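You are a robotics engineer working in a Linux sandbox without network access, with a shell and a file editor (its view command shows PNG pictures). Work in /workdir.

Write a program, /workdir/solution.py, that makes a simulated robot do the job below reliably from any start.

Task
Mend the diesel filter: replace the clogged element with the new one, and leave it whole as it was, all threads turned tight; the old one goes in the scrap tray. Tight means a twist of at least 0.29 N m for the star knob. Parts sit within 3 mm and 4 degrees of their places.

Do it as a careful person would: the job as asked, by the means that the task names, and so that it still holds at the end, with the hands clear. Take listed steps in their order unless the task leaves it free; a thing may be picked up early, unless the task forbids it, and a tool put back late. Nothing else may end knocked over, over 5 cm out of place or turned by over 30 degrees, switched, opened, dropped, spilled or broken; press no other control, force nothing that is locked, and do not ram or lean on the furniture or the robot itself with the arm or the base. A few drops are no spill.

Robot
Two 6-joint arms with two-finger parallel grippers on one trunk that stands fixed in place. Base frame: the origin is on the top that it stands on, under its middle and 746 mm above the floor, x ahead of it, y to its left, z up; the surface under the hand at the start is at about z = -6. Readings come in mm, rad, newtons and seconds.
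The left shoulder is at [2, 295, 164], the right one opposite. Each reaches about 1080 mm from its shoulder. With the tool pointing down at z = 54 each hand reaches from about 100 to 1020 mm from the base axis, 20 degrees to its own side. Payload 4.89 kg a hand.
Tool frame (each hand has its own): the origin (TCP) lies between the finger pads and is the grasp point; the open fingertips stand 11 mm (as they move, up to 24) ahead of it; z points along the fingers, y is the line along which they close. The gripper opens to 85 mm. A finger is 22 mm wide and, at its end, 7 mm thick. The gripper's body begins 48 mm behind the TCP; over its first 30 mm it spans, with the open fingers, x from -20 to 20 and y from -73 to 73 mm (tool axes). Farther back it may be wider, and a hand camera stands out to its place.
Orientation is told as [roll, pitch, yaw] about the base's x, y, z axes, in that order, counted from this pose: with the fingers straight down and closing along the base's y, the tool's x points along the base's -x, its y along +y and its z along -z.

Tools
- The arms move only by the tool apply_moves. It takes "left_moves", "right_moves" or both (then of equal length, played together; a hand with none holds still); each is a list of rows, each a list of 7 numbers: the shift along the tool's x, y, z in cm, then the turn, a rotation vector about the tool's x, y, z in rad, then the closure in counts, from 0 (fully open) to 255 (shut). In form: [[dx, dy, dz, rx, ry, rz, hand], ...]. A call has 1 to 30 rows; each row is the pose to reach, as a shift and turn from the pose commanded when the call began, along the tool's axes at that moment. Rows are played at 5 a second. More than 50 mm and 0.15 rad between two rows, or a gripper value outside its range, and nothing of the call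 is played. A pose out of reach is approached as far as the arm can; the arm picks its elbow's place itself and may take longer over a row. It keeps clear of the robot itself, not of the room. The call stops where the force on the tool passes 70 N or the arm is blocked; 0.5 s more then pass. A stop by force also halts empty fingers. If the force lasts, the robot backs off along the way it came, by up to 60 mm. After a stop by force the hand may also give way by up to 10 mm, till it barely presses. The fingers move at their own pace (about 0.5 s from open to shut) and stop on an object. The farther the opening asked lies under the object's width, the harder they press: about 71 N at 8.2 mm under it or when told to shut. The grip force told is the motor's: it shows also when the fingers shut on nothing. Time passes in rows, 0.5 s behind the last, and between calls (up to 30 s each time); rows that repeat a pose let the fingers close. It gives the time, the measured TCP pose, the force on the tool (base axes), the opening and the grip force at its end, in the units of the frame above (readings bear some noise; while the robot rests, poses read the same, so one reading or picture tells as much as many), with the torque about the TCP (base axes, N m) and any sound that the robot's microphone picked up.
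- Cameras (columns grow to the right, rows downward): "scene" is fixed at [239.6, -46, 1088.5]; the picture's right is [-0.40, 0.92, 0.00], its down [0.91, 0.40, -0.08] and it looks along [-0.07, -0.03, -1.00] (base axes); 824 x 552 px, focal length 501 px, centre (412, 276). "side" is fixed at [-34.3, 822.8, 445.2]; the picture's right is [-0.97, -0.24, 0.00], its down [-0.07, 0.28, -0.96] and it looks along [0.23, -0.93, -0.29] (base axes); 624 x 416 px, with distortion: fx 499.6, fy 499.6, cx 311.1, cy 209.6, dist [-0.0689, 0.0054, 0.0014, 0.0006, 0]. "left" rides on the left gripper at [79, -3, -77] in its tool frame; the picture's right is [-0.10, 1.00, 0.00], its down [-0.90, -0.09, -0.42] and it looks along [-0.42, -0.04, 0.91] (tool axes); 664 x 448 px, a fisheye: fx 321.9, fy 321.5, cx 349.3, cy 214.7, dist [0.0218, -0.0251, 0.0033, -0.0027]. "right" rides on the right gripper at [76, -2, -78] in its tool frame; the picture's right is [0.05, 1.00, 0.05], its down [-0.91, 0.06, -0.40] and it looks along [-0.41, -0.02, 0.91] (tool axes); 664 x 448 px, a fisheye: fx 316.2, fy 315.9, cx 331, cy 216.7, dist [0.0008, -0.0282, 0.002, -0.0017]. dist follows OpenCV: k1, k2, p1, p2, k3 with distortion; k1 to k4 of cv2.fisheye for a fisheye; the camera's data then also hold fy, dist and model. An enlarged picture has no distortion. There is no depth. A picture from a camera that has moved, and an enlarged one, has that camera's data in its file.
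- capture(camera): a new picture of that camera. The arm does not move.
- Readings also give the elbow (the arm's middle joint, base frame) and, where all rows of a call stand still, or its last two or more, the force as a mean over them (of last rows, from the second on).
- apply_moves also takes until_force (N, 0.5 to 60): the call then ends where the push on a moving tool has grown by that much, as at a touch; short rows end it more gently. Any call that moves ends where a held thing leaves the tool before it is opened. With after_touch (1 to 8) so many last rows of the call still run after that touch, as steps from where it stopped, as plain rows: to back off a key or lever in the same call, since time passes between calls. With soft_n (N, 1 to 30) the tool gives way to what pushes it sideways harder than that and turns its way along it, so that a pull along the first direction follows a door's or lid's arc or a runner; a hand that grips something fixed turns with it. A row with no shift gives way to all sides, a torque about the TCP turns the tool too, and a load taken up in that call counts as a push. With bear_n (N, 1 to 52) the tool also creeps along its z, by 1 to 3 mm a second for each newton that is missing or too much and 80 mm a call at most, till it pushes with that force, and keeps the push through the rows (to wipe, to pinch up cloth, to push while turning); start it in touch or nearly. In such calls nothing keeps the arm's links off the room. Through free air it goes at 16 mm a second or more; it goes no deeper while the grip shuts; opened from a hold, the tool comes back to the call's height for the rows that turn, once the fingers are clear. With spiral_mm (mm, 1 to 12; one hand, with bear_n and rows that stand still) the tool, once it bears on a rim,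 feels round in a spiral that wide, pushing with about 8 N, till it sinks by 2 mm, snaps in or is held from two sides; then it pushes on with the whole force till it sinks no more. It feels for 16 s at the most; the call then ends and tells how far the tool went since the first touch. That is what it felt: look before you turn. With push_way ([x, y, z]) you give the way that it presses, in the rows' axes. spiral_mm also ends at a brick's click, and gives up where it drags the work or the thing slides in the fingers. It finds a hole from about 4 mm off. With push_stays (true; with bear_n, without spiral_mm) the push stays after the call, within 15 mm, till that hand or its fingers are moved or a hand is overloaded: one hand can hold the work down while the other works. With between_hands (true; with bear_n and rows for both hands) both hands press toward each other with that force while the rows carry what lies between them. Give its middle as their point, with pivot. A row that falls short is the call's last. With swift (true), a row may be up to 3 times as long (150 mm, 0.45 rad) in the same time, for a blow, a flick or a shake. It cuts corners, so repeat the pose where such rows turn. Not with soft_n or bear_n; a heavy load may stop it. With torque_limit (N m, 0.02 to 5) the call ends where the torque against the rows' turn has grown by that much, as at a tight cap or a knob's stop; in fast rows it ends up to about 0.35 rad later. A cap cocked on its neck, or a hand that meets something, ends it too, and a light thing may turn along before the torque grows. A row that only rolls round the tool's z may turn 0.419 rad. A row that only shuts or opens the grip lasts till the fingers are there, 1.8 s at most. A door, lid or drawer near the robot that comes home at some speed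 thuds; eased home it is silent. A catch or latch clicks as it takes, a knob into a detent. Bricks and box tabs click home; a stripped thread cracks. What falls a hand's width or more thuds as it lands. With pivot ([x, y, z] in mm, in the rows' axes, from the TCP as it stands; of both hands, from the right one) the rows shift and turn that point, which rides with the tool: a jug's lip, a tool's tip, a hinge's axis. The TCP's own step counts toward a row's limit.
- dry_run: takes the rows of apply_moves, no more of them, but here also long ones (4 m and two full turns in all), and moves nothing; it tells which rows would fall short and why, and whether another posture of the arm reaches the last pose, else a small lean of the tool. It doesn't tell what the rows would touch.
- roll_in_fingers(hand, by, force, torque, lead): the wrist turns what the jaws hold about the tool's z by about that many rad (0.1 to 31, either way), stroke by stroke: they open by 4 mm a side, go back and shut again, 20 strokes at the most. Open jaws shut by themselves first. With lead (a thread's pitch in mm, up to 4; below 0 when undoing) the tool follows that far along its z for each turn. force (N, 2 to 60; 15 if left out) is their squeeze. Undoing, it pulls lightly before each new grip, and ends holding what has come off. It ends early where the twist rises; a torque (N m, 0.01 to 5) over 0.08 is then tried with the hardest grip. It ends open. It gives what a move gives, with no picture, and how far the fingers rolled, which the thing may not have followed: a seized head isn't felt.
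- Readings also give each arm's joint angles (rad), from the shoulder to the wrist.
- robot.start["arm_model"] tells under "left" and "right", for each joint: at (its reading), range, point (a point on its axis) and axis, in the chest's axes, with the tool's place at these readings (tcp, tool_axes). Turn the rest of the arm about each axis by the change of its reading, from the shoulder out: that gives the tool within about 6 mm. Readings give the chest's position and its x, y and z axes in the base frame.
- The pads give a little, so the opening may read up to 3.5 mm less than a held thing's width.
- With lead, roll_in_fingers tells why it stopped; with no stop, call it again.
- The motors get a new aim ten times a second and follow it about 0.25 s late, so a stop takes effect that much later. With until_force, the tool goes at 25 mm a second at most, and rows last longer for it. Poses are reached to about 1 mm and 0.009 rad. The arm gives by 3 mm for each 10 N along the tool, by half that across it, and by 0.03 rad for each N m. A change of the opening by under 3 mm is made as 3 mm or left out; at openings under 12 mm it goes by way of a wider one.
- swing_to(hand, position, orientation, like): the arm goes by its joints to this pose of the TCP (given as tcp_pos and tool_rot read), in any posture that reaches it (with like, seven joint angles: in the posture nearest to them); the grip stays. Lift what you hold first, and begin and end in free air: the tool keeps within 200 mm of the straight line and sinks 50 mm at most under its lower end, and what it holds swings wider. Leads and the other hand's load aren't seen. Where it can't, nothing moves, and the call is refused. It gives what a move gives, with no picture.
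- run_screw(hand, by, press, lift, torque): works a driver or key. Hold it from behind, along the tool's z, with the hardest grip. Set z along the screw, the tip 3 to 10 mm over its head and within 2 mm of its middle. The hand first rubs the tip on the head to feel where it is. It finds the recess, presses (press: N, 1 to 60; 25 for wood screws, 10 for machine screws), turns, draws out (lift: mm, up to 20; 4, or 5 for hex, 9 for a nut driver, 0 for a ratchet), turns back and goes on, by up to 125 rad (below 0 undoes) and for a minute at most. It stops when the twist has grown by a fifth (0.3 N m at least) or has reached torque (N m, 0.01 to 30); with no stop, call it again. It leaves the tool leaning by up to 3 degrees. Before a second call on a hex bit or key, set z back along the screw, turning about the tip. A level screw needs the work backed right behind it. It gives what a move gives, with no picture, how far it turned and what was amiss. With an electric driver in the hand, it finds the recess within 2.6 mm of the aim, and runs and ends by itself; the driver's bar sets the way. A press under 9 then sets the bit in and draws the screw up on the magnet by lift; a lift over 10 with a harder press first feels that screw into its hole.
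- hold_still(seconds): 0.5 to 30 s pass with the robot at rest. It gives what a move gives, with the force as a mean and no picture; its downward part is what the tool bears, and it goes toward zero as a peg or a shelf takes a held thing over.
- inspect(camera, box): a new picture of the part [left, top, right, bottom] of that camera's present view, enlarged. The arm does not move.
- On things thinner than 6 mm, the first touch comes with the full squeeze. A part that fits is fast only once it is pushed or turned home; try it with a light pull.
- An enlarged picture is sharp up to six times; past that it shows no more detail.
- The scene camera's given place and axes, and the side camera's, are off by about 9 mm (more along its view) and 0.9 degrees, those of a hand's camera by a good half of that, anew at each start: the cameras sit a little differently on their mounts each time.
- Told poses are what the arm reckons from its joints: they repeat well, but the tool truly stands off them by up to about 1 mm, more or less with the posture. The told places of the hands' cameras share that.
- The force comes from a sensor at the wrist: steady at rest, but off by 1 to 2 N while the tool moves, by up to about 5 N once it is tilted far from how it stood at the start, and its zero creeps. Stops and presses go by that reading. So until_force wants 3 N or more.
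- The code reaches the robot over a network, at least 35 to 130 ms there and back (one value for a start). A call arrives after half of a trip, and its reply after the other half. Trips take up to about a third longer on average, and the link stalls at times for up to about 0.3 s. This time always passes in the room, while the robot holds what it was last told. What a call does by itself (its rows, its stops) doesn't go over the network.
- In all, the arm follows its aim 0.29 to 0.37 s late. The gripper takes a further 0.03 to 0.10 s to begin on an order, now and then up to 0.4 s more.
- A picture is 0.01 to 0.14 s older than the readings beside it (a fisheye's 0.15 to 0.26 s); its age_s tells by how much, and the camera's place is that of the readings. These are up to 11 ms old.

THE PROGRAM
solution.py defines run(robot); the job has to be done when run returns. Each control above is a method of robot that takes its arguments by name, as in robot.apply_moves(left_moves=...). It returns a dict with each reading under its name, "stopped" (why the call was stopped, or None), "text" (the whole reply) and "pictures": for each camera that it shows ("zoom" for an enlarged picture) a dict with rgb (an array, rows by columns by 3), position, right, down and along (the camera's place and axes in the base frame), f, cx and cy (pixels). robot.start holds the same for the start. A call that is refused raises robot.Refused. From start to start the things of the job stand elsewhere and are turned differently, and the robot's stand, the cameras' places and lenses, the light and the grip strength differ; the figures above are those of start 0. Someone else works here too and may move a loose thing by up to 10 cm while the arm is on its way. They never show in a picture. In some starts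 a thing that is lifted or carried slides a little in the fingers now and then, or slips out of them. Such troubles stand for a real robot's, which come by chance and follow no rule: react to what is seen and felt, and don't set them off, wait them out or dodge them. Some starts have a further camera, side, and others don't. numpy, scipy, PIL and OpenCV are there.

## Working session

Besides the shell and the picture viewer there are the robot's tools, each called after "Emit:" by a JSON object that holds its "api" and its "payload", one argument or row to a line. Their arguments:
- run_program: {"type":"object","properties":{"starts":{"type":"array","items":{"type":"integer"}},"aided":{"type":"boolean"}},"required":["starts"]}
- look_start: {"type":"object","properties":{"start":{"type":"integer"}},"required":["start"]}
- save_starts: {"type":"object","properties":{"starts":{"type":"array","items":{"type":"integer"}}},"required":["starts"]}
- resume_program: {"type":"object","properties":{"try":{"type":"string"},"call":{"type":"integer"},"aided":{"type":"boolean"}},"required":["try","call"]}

Start 0 reads:
time_s: 0.0
left_tcp_pos: [466.5, 84.7, 356.9]
left_tool_rot: [-0.002, 0.0, -0.002]
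left_force: [0.5, 0.3, 0.2]
left_wrist_torque: [-0.04, 0.07, 0.0]
left_width: 85.1
left_grip_force: 0.0
left_joint angles: [0.431, 0.042, 0.0, 1.503, 1.545, 1.569, 0.429]
left_elbow: [72.9, 406.1, 588.8]
right_tcp_pos: [485.5, -281.7, 345.5]
right_tool_rot: [0.0, 0.0, 0.0]
right_force: [0.2, 0.2, 0.0]
right_wrist_torque: [-0.03, 0.03, 0.0]
right_width: 85.1
right_grip_force: 0.1
right_joint angles: [0.01, -0.154, 0.0, 1.716, 1.56, 1.571, 0.01]
right_elbow: [-5.2, -414.1, 584.1]
chest position: [-0.0, -0.1, 164.0]
chest axes: [[1.0, 0.0, 0.0], [0.0, 1.0, 0.0], [0.0, 0.0, 1.0]]
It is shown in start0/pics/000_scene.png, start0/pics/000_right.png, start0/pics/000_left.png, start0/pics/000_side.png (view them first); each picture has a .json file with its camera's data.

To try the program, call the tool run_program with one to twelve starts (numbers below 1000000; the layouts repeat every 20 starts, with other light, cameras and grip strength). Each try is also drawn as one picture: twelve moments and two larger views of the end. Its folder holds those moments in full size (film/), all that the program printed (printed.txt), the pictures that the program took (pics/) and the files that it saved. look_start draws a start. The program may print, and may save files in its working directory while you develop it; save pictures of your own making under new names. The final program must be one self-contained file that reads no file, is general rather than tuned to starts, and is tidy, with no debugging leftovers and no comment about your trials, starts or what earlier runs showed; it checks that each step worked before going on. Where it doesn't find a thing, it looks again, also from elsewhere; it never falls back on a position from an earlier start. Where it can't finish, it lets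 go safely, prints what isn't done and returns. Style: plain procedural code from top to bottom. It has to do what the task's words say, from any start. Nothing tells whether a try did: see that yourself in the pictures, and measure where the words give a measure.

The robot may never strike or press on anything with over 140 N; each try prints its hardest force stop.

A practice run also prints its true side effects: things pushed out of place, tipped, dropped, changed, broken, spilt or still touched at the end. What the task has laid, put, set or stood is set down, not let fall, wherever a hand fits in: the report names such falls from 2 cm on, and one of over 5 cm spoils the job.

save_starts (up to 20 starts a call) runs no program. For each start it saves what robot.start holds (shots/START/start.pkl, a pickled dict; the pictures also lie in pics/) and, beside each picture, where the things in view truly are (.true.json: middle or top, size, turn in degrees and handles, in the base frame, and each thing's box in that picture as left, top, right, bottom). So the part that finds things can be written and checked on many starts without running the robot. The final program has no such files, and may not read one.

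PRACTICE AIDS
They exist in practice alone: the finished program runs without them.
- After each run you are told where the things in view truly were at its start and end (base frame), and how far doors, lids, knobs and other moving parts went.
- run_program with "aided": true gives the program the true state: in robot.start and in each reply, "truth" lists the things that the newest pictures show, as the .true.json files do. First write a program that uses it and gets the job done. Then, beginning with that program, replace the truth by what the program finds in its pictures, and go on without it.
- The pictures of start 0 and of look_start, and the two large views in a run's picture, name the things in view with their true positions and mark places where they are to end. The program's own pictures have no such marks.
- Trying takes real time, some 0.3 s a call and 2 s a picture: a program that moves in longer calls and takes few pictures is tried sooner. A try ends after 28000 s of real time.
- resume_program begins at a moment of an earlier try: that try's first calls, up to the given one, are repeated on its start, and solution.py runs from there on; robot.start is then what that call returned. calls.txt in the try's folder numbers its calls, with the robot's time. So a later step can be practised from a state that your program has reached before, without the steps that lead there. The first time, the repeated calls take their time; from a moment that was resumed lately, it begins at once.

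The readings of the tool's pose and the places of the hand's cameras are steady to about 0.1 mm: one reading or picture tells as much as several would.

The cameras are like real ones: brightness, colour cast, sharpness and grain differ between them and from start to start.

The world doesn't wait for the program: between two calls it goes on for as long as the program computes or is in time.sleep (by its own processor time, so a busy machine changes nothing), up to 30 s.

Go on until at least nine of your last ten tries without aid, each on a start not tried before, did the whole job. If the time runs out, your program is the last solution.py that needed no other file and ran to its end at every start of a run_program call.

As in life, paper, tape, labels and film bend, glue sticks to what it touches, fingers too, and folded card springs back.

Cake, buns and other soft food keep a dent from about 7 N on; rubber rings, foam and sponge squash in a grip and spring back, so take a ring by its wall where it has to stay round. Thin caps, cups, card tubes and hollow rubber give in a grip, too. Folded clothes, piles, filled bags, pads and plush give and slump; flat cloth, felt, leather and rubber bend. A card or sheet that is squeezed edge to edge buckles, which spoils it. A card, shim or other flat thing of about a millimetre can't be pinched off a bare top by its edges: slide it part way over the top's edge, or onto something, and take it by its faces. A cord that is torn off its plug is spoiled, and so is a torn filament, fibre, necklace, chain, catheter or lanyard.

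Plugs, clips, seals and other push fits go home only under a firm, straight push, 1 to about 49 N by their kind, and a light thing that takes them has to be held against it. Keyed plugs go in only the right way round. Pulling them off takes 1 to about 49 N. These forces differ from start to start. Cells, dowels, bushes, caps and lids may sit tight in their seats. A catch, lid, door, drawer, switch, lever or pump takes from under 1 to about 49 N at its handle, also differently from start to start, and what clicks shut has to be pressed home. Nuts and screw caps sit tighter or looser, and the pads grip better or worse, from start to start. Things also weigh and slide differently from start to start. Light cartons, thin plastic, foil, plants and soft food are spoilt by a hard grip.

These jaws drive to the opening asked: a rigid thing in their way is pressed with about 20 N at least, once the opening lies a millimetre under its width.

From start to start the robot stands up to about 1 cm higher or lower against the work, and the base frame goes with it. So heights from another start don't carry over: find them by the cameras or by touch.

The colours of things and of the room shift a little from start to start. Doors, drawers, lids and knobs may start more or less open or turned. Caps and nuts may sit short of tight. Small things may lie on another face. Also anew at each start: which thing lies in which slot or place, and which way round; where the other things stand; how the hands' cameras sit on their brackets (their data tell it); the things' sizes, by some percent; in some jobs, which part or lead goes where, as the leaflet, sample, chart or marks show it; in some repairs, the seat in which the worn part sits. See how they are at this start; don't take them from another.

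```bash
cd /workdir; ls -laR . | head -50; cat start0/pics/*.json; nproc; python3 -c "import cv2, numpy, scipy; print(cv2.__version__, numpy.__version__, scipy.__version__)"
```

```text
.:
total 16
drwxr-xr-x  4 agent agent 4096 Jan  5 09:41 .
drwxr-xr-x 22 root  root  4096 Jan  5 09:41 ..
drwxr-xr-x  2 agent agent 4096 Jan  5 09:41 pics
drwxr-xr-x  3 agent agent 4096 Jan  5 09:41 start0

./pics:
total 8
drwxr-xr-x 2 agent agent 4096 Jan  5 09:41 .
drwxr-xr-x 4 agent agent 4096 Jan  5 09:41 ..

./start0:
total 12
drwxr-xr-x 3 agent agent 4096 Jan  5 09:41 .
drwxr-xr-x 4 agent agent 4096 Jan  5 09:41 ..
drwxr-xr-x 2 agent agent 4096 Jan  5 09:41 pics

./start0/pics:
total 1892
drwxr-xr-x 2 agent agent   4096 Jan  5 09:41 .
drwxr-xr-x 3 agent agent   4096 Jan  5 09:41 ..
-rw-r--r-- 1 agent agent    271 Jan  1  1970 000_left.json
-rw-r--r-- 1 agent agent 413198 Jan  1  1970 000_left.png
-rw-r--r-- 1 agent agent    274 Jan  1  1970 000_right.json
-rw-r--r-- 1 agent agent 422381 Jan  1  1970 000_right.png
-rw-r--r-- 1 agent agent    194 Jan  1  1970 000_scene.json
-rw-r--r-- 1 agent agent 687561 Jan  1  1970 000_scene.png
-rw-r--r-- 1 agent agent    273 Jan  1  1970 000_side.json
-rw-r--r-- 1 agent agent 382390 Jan  1  1970 000_side.png
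{"position": [386.6, 81.5, 434.1], "right": [0.1002, 0.9949, -0.0015], "down": [0.9034, -0.0904, 0.4192], "along": [0.417, -0.0433, -0.9079], "f": 321.9, "cx": 349.3, "cy": 214.7, "fy": 321.5, "dist": [0.0218, -0.0251, 0.0033, -0.0027], "model": "fisheye", "age_s": 0.25}{"position": [410.3, -283.2, 423.2], "right": [-0.0468, 0.9977, -0.0491], "down": [0.9132, 0.0627, 0.4028], "along": [0.4049, -0.0259, -0.9139], "f": 316.2, "cx": 331.0, "cy": 216.7, "fy": 315.9, "dist": [0.0008, -0.0282, 0.002, -0.0017], "model": "fisheye", "age_s": 0.193}{"position": [239.6, -46.0, 1088.5], "right": [-0.3982, 0.9173, 0.0], "down": [0.9144, 0.397, -0.079], "along": [-0.0725, -0.0315, -0.9969], "f": 500.8, "cx": 412.0, "cy": 276.0, "age_s": 0.018}{"position": [-34.3, 822.8, 445.2], "right": [-0.9709, -0.2394, 0.0], "down": [-0.069, 0.2799, -0.9576], "along": [0.2292, -0.9297, -0.2883], "f": 499.6, "cx": 311.1, "cy": 209.6, "fy": 499.6, "dist": [-0.0689, 0.0054, 0.0014, 0.0006, 0], "model": "radial", "age_s": 0.044}2
4.12.0 2.3.5 1.16.1
```

View /workdir/start0/pics/000_scene.png

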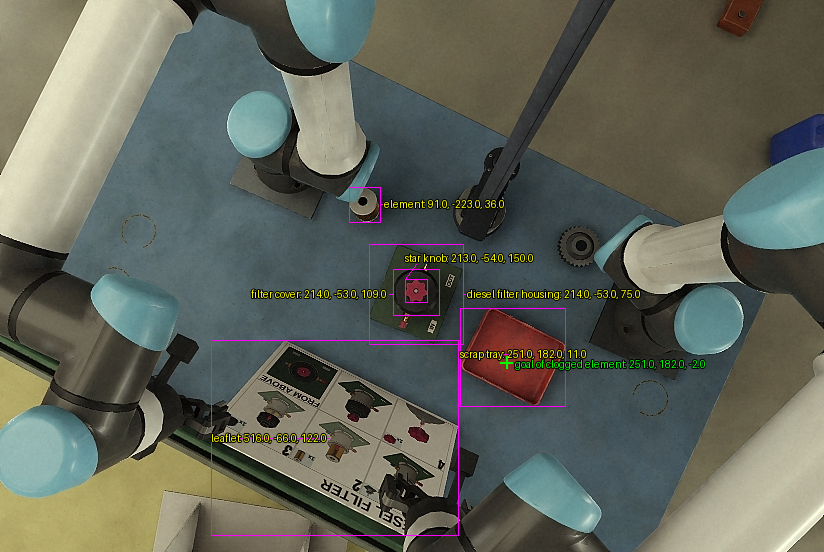

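View /workdir/start0/pics/000_right.png

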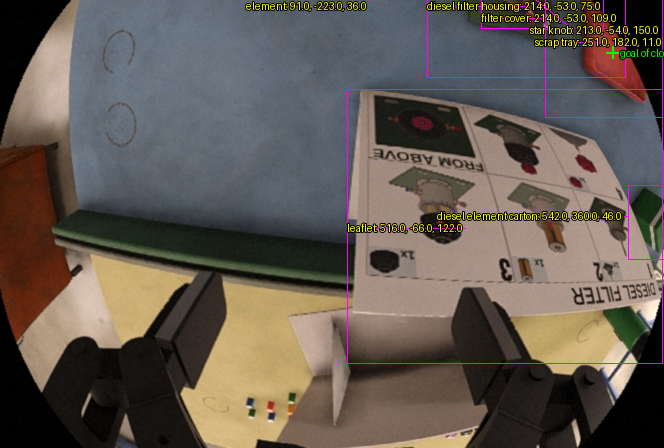

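View /workdir/start0/pics/000_left.png

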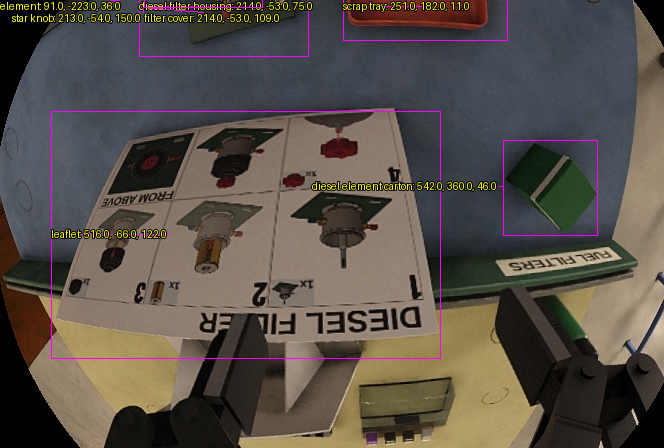

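View /workdir/start0/pics/000_side.png

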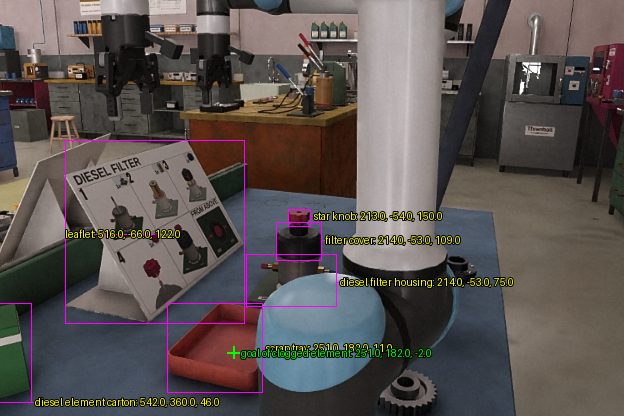

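Emit:
{"api": "save_starts", "payload": {
  "starts": [0,1,2,3,4,5,6,7,8,9,10,11,12,13,14,15,16,17,18,19]
}}

```text
shots/0: start.pkl, pics/000_scene.true.json, pics/000_right.true.json, pics/000_left.true.json, pics/000_side.true.json
shots/1: start.pkl, pics/000_scene.true.json, pics/000_right.true.json, pics/000_left.true.json, pics/000_side.true.json
shots/2: start.pkl, pics/000_scene.true.json, pics/000_right.true.json, pics/000_left.true.json, pics/000_side.true.json
shots/3: start.pkl, pics/000_scene.true.json, pics/000_right.true.json, pics/000_left.true.json, pics/000_side.true.json
shots/4: start.pkl, pics/000_scene.true.json, pics/000_right.true.json, pics/000_left.true.json, pics/000_side.true.json
shots/5: start.pkl, pics/000_scene.true.json, pics/000_right.true.json, pics/000_left.true.json, pics/000_side.true.json
shots/6: start.pkl, pics/000_scene.true.json, pics/000_right.true.json, pics/000_left.true.json, pics/000_side.true.json
shots/7: start.pkl, pics/000_scene.true.json, pics/000_right.true.json, pics/000_left.true.json, pics/000_side.true.json
shots/8: start.pkl, pics/000_scene.true.json, pics/000_right.true.json, pics/000_left.true.json, pics/000_side.true.json
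shots/9: start.pkl, pics/000_scene.true.json, pics/000_right.true.json, pics/000_left.true.json, pics/000_side.true.json
shots/10: start.pkl, pics/000_scene.true.json, pics/000_right.true.json, pics/000_left.true.json, pics/000_side.true.json
shots/11: start.pkl, pics/000_scene.true.json, pics/000_right.true.json, pics/000_left.true.json, pics/000_side.true.json
shots/12: start.pkl, pics/000_scene.true.json, pics/000_right.true.json, pics/000_left.true.json, pics/000_side.true.json
shots/13: start.pkl, pics/000_scene.true.json, pics/000_right.true.json, pics/000_left.true.json, pics/000_side.true.json
shots/14: start.pkl, pics/000_scene.true.json, pics/000_right.true.json, pics/000_left.true.json, pics/000_side.true.json
shots/15: start.pkl, pics/000_scene.true.json, pics/000_right.true.json, pics/000_left.true.json, pics/000_side.true.json
shots/16: start.pkl, pics/000_scene.true.json, pics/000_right.true.json, pics/000_left.true.json, pics/000_side.true.json
shots/17: start.pkl, pics/000_scene.true.json, pics/000_right.true.json, pics/000_left.true.json, pics/000_side.true.json
shots/18: start.pkl, pics/000_scene.true.json, pics/000_right.true.json, pics/000_left.true.json, pics/000_side.true.json
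shots/19: start.pkl, pics/000_scene.true.json, pics/000_right.true.json, pics/000_left.true.json, pics/000_side.true.json
```

```bash
cd /workdir; ls shots/0/pics; cat shots/0/pics/000_scene.true.json; echo; cat shots/0/pics/000_side.true.json; python3 -c "
import pickle
s=pickle.load(open('shots/0/start.pkl','rb'))
for k,v in s.items():
    if k=='pictures':
        for c,p in v.items(): print(c,{a:(b if a!='rgb' else b.shape) for a,b in p.items()})
    else: print(k,repr(v))
"
```

```text
000_left.json
000_left.png
000_left.true.json
000_right.json
000_right.png
000_right.true.json
000_scene.json
000_scene.png
000_scene.true.json
000_side.json
000_side.png
000_side.true.json
{"time_s": 0.0, "things": [{"name": "diesel filter housing", "centre": [214.0, -53.0, 75.0], "size": [169.0, 149.0, 161.0], "yaw": -177.0, "tilt": 0, "foot_top_z": [-6.0, 155.0], "box": [369, 244, 463, 344]}, {"name": "element", "centre": [91.0, -223.0, 36.0], "size": [56.0, 56.0, 85.0], "yaw": 20.0, "tilt": 0, "foot_top_z": [-6.0, 79.0], "box": [349, 187, 380, 222]}, {"name": "filter cover", "centre": [214.0, -53.0, 109.0], "size": [89.0, 89.0, 56.0], "yaw": -177.0, "tilt": 0, "foot_top_z": [81.0, 137.0], "box": [393, 269, 439, 315]}, {"name": "star knob", "centre": [213.0, -54.0, 150.0], "size": [39.0, 40.0, 24.0], "yaw": -124.0, "tilt": 0, "foot_top_z": [138.0, 162.0], "box": [405, 279, 427, 302]}, {"name": "scrap", "top": [251.0, 182.0, -2.0], "size": [169.0, 136.0], "yaw": -93.0}, {"name": "leaflet", "centre": [516.0, -66.0, 122.0], "size": [406.0, 186.0, 256.0], "yaw": -92.0, "tilt": 0, "foot_top_z": [-6.0, 250.0], "box": [211, 340, 458, 535]}, {"name": "diesel element carton", "centre": [542.0, 360.0, 46.0], "size": [75.0, 75.0, 104.0], "yaw": 138.0, "tilt": 0, "foot_top_z": [-6.0, 98.0]},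 {"name": "scrap tray", "centre": [251.0, 182.0, 11.0], "size": [176.0, 142.0, 35.0], "yaw": -93.0, "tilt": 0, "foot_top_z": [-6.0, 29.0], "box": [460, 308, 565, 406]}]}
{"time_s": 0.0, "things": [{"name": "diesel filter housing", "centre": [214.0, -53.0, 75.0], "size": [169.0, 149.0, 161.0], "yaw": -177.0, "tilt": 0, "foot_top_z": [-6.0, 155.0], "box": [246, 254, 336, 306]}, {"name": "element", "centre": [91.0, -223.0, 36.0], "size": [56.0, 56.0, 85.0], "yaw": 20.0, "tilt": 0, "foot_top_z": [-6.0, 79.0]}, {"name": "filter cover", "centre": [214.0, -53.0, 109.0], "size": [89.0, 89.0, 56.0], "yaw": -177.0, "tilt": 0, "foot_top_z": [81.0, 137.0], "box": [276, 222, 321, 260]}, {"name": "star knob", "centre": [213.0, -54.0, 150.0], "size": [39.0, 40.0, 24.0], "yaw": -124.0, "tilt": 0, "foot_top_z": [138.0, 162.0], "box": [288, 209, 310, 226]}, {"name": "scrap", "top": [251.0, 182.0, -2.0], "size": [169.0, 136.0], "yaw": -93.0}, {"name": "leaflet", "centre": [516.0, -66.0, 122.0], "size": [406.0, 186.0, 256.0], "yaw": -92.0, "tilt": 0, "foot_top_z": [-6.0, 250.0], "box": [65, 140, 244, 323]}, {"name": "diesel element carton", "centre": [542.0, 360.0, 46.0], "size": [75.0, 75.0, 104.0], "yaw": 138.0, "tilt": 0, "foot_top_z": [-6.0, 98.0], "box": [-10, 303, 31, 402]}, {"name": "scrap tray", "centre": [251.0, 182.0, 11.0], "size": [176.0, 142.0, 35.0], "yaw": -93.0, "tilt": 0, "foot_top_z": [-6.0, 29.0], "box": [167, 303, 262, 392]}]}stopped None
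text 'time_s: 0.0\nleft_tcp_pos: [466.5, 84.7, 356.9]\nleft_tool_rot: [-0.002, 0.0, -0.002]\nleft_force: [0.5, 0.3, 0.2]\nleft_wrist_torque: [-0.04, 0.07, 0.0]\nleft_width: 85.1\nleft_grip_force: 0.0\nleft_joint angles: [0.431, 0.042, 0.0, 1.503, 1.545, 1.569, 0.429]\nleft_elbow: [72.9, 406.1, 588.8]\nright_tcp_pos: [485.5, -281.7, 345.5]\nright_tool_rot: [0.0, 0.0, 0.0]\nright_force: [0.2, 0.2, 0.0]\nright_wrist_torque: [-0.03, 0.03, 0.0]\nright_width: 85.1\nright_grip_force: 0.1\nright_joint angles: [0.01, -0.154, 0.0, 1.716, 1.56, 1.571, 0.01]\nright_elbow: [-5.2, -414.1, 584.1]\nchest position: [-0.0, -0.1, 164.0]\nchest axes: [[1.0, 0.0, 0.0], [0.0, 1.0, 0.0], [0.0, 0.0, 1.0]]'
time_s 0.0
left_tcp_pos [466.5, 84.7, 356.9]
left_tool_rot [-0.002, 0.0, -0.002]
left_force [0.5, 0.3, 0.2]
left_wrist_torque [-0.04, 0.07, 0.0]
left_width 85.1
left_grip_force 0.0
left_joint angles [0.431, 0.042, 0.0, 1.503, 1.545, 1.569, 0.429]
left_elbow [72.9, 406.1, 588.8]
right_tcp_pos [485.5, -281.7, 345.5]
right_tool_rot [0.0, 0.0, 0.0]
right_force [0.2, 0.2, 0.0]
right_wrist_torque [-0.03, 0.03, 0.0]
right_width 85.1
right_grip_force 0.1
right_joint angles [0.01, -0.154, 0.0, 1.716, 1.56, 1.571, 0.01]
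right_elbow [-5.2, -414.1, 584.1]
chest position [-0.0, -0.1, 164.0]
chest axes [[1.0, 0.0, 0.0], [0.0, 1.0, 0.0], [0.0, 0.0, 1.0]]
scene {'position': array([ 239.6,  -46. , 1088.5]), 'right': array([-0.3982,  0.9173,  0.    ]), 'down': array([ 0.9144,  0.397 , -0.079 ]), 'along': array([-0.0725, -0.0315, -0.9969]), 'f': 500.8, 'cx': 412.0, 'cy': 276.0, 'age_s': 0.018, 'rgb': (552, 824, 3)}
right {'position': array([ 410.3, -283.2,  423.2]), 'right': array([-0.0468,  0.9977, -0.0491]), 'down': array([0.9132, 0.0627, 0.4028]), 'along': array([ 0.4049, -0.0259, -0.9139]), 'f': 316.2, 'cx': 331.0, 'cy': 216.7, 'fy': 315.9, 'dist': array([ 0.0008, -0.0282,  0.002 , -0.0017]), 'model': 'fisheye', 'age_s': 0.193, 'rgb': (448, 664, 3)}
left {'position': array([386.6,  81.5, 434.1]), 'right': array([ 0.1002,  0.9949, -0.0015]), 'down': array([ 0.9034, -0.0904,  0.4192]), 'along': array([ 0.417 , -0.0433, -0.9079]), 'f': 321.9, 'cx': 349.3, 'cy': 214.7, 'fy': 321.5, 'dist': array([ 0.0218, -0.0251,  0.0033, -0.0027]), 'model': 'fisheye', 'age_s': 0.25, 'rgb': (448, 664, 3)}
side {'position': array([-34.3, 822.8, 445.2]), 'right': array([-0.9709, -0.2394,  0.    ]), 'down': array([-0.069 ,  0.2799, -0.9576]), 'along': array([ 0.2292, -0.9297, -0.2883]), 'f': 499.6, 'cx': 311.1, 'cy': 209.6, 'fy': 499.6, 'dist': array([-0.0689,  0.0054,  0.0014,  0.0006,  0.    ]), 'model': 'radial', 'age_s': 0.044, 'rgb': (416, 624, 3)}
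arm_model {'left': {'at': [0.43179, 0.04189, 0.00017, 1.50273, 1.54444, 1.56957, 0.4297], 'range': [[-2.96706, 2.96706], [-1.65806, 1.95477], [0.0, 0.0], [0.03491, 2.86234], [-1.15192, 4.76475], [-2.96706, 2.96706], [-3.05433, 3.05433]], 'point': [[60.0, 420.0, 0.0], [2.2, 294.7, 0.0], [2.2, 294.7, 0.0], [73.2, 406.2, 424.7], [429.1, 242.2, 434.9], [376.0, 126.8, 434.9], [466.7, 84.9, 334.9]], 'axis': [[0.0, 0.0, -1.0], [0.4186, 0.9082, 0.0], [0.0, 0.0, 0.0], [0.4186, 0.9082, 0.0], [-0.4186, -0.9082, 0.0], [0.9082, -0.4186, -0.0001], [0.0007, 0.0011, 1.0]], 'slides': [False, False, False, False, False, False, False], 'tcp': [466.6, 84.7, 192.9], 'tool_axes': [[-1.0, 0.0021, 0.0006], [0.0021, 1.0, -0.0011], [-0.0007, -0.0011, -1.0]]}, 'right': {'at': [0.0103, -0.15411, 0.0, 1.71496, 1.56102, 1.57062, 0.0103], 'range': [[-2.96706, 2.96706], [-1.65806, 1.95477], [0.0, 0.0], [0.03491, 2.86234], [-1.15192, 4.76475], [-2.96706, 2.96706], [-3.05433, 3.05433]], 'point': [[60.0, -420.0, 0.0], [58.6, -282.0, 0.0], [58.6, -282.0, 0.0], [-5.3, -413.7, 420.0], [386.6, -409.6, 423.9], [385.3, -282.7, 423.9], [485.3, -281.6, 323.9]], 'axis': [[0.0, 0.0, 1.0], [-0.0103, 0.9999, 0.0], [0.0, 0.0, 0.0], [-0.0103, 0.9999, 0.0], [0.0103, -0.9999, 0.0], [-0.9999, -0.0103, -0.0001], [0.0001, 0.0002, -1.0]], 'slides': [False, False, False, False, False, False, False], 'tcp': [485.4, -281.6, 181.9], 'tool_axes': [[-1.0, 0.0, -0.0001], [0.0, 1.0, 0.0002], [0.0001, 0.0002, -1.0]]}}
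```

```bash
cd /workdir; mkdir -p dev; python3 -c "
import pickle, numpy as np
from PIL import Image
for g in range(5):
    ims=[pickle.load(open(f'shots/{i}/start.pkl','rb'))['pictures']['scene']['rgb'] for i in range(g*4,g*4+4)]
    print([i.shape for i in ims])
    H=max(i.shape[0] for i in ims);W=max(i.shape[1] for i in ims)
    o=np.zeros((2*H,2*W,3),np.uint8)
    for k,i in enumerate(ims): o[k//2*H:k//2*H+i.shape[0],k%2*W:k%2*W+i.shape[1]]=i
    Image.fromarray(o).save(f'dev/m{g}.png')
"
```

```text
[(552, 824, 3), (552, 824, 3), (552, 824, 3), (552, 824, 3)]
[(552, 824, 3), (552, 824, 3), (552, 824, 3), (552, 824, 3)]
[(552, 824, 3), (552, 824, 3), (552, 824, 3), (552, 824, 3)]
[(552, 824, 3), (552, 824, 3), (552, 824, 3), (552, 824, 3)]
[(552, 824, 3), (552, 824, 3), (552, 824, 3), (552, 824, 3)]
```

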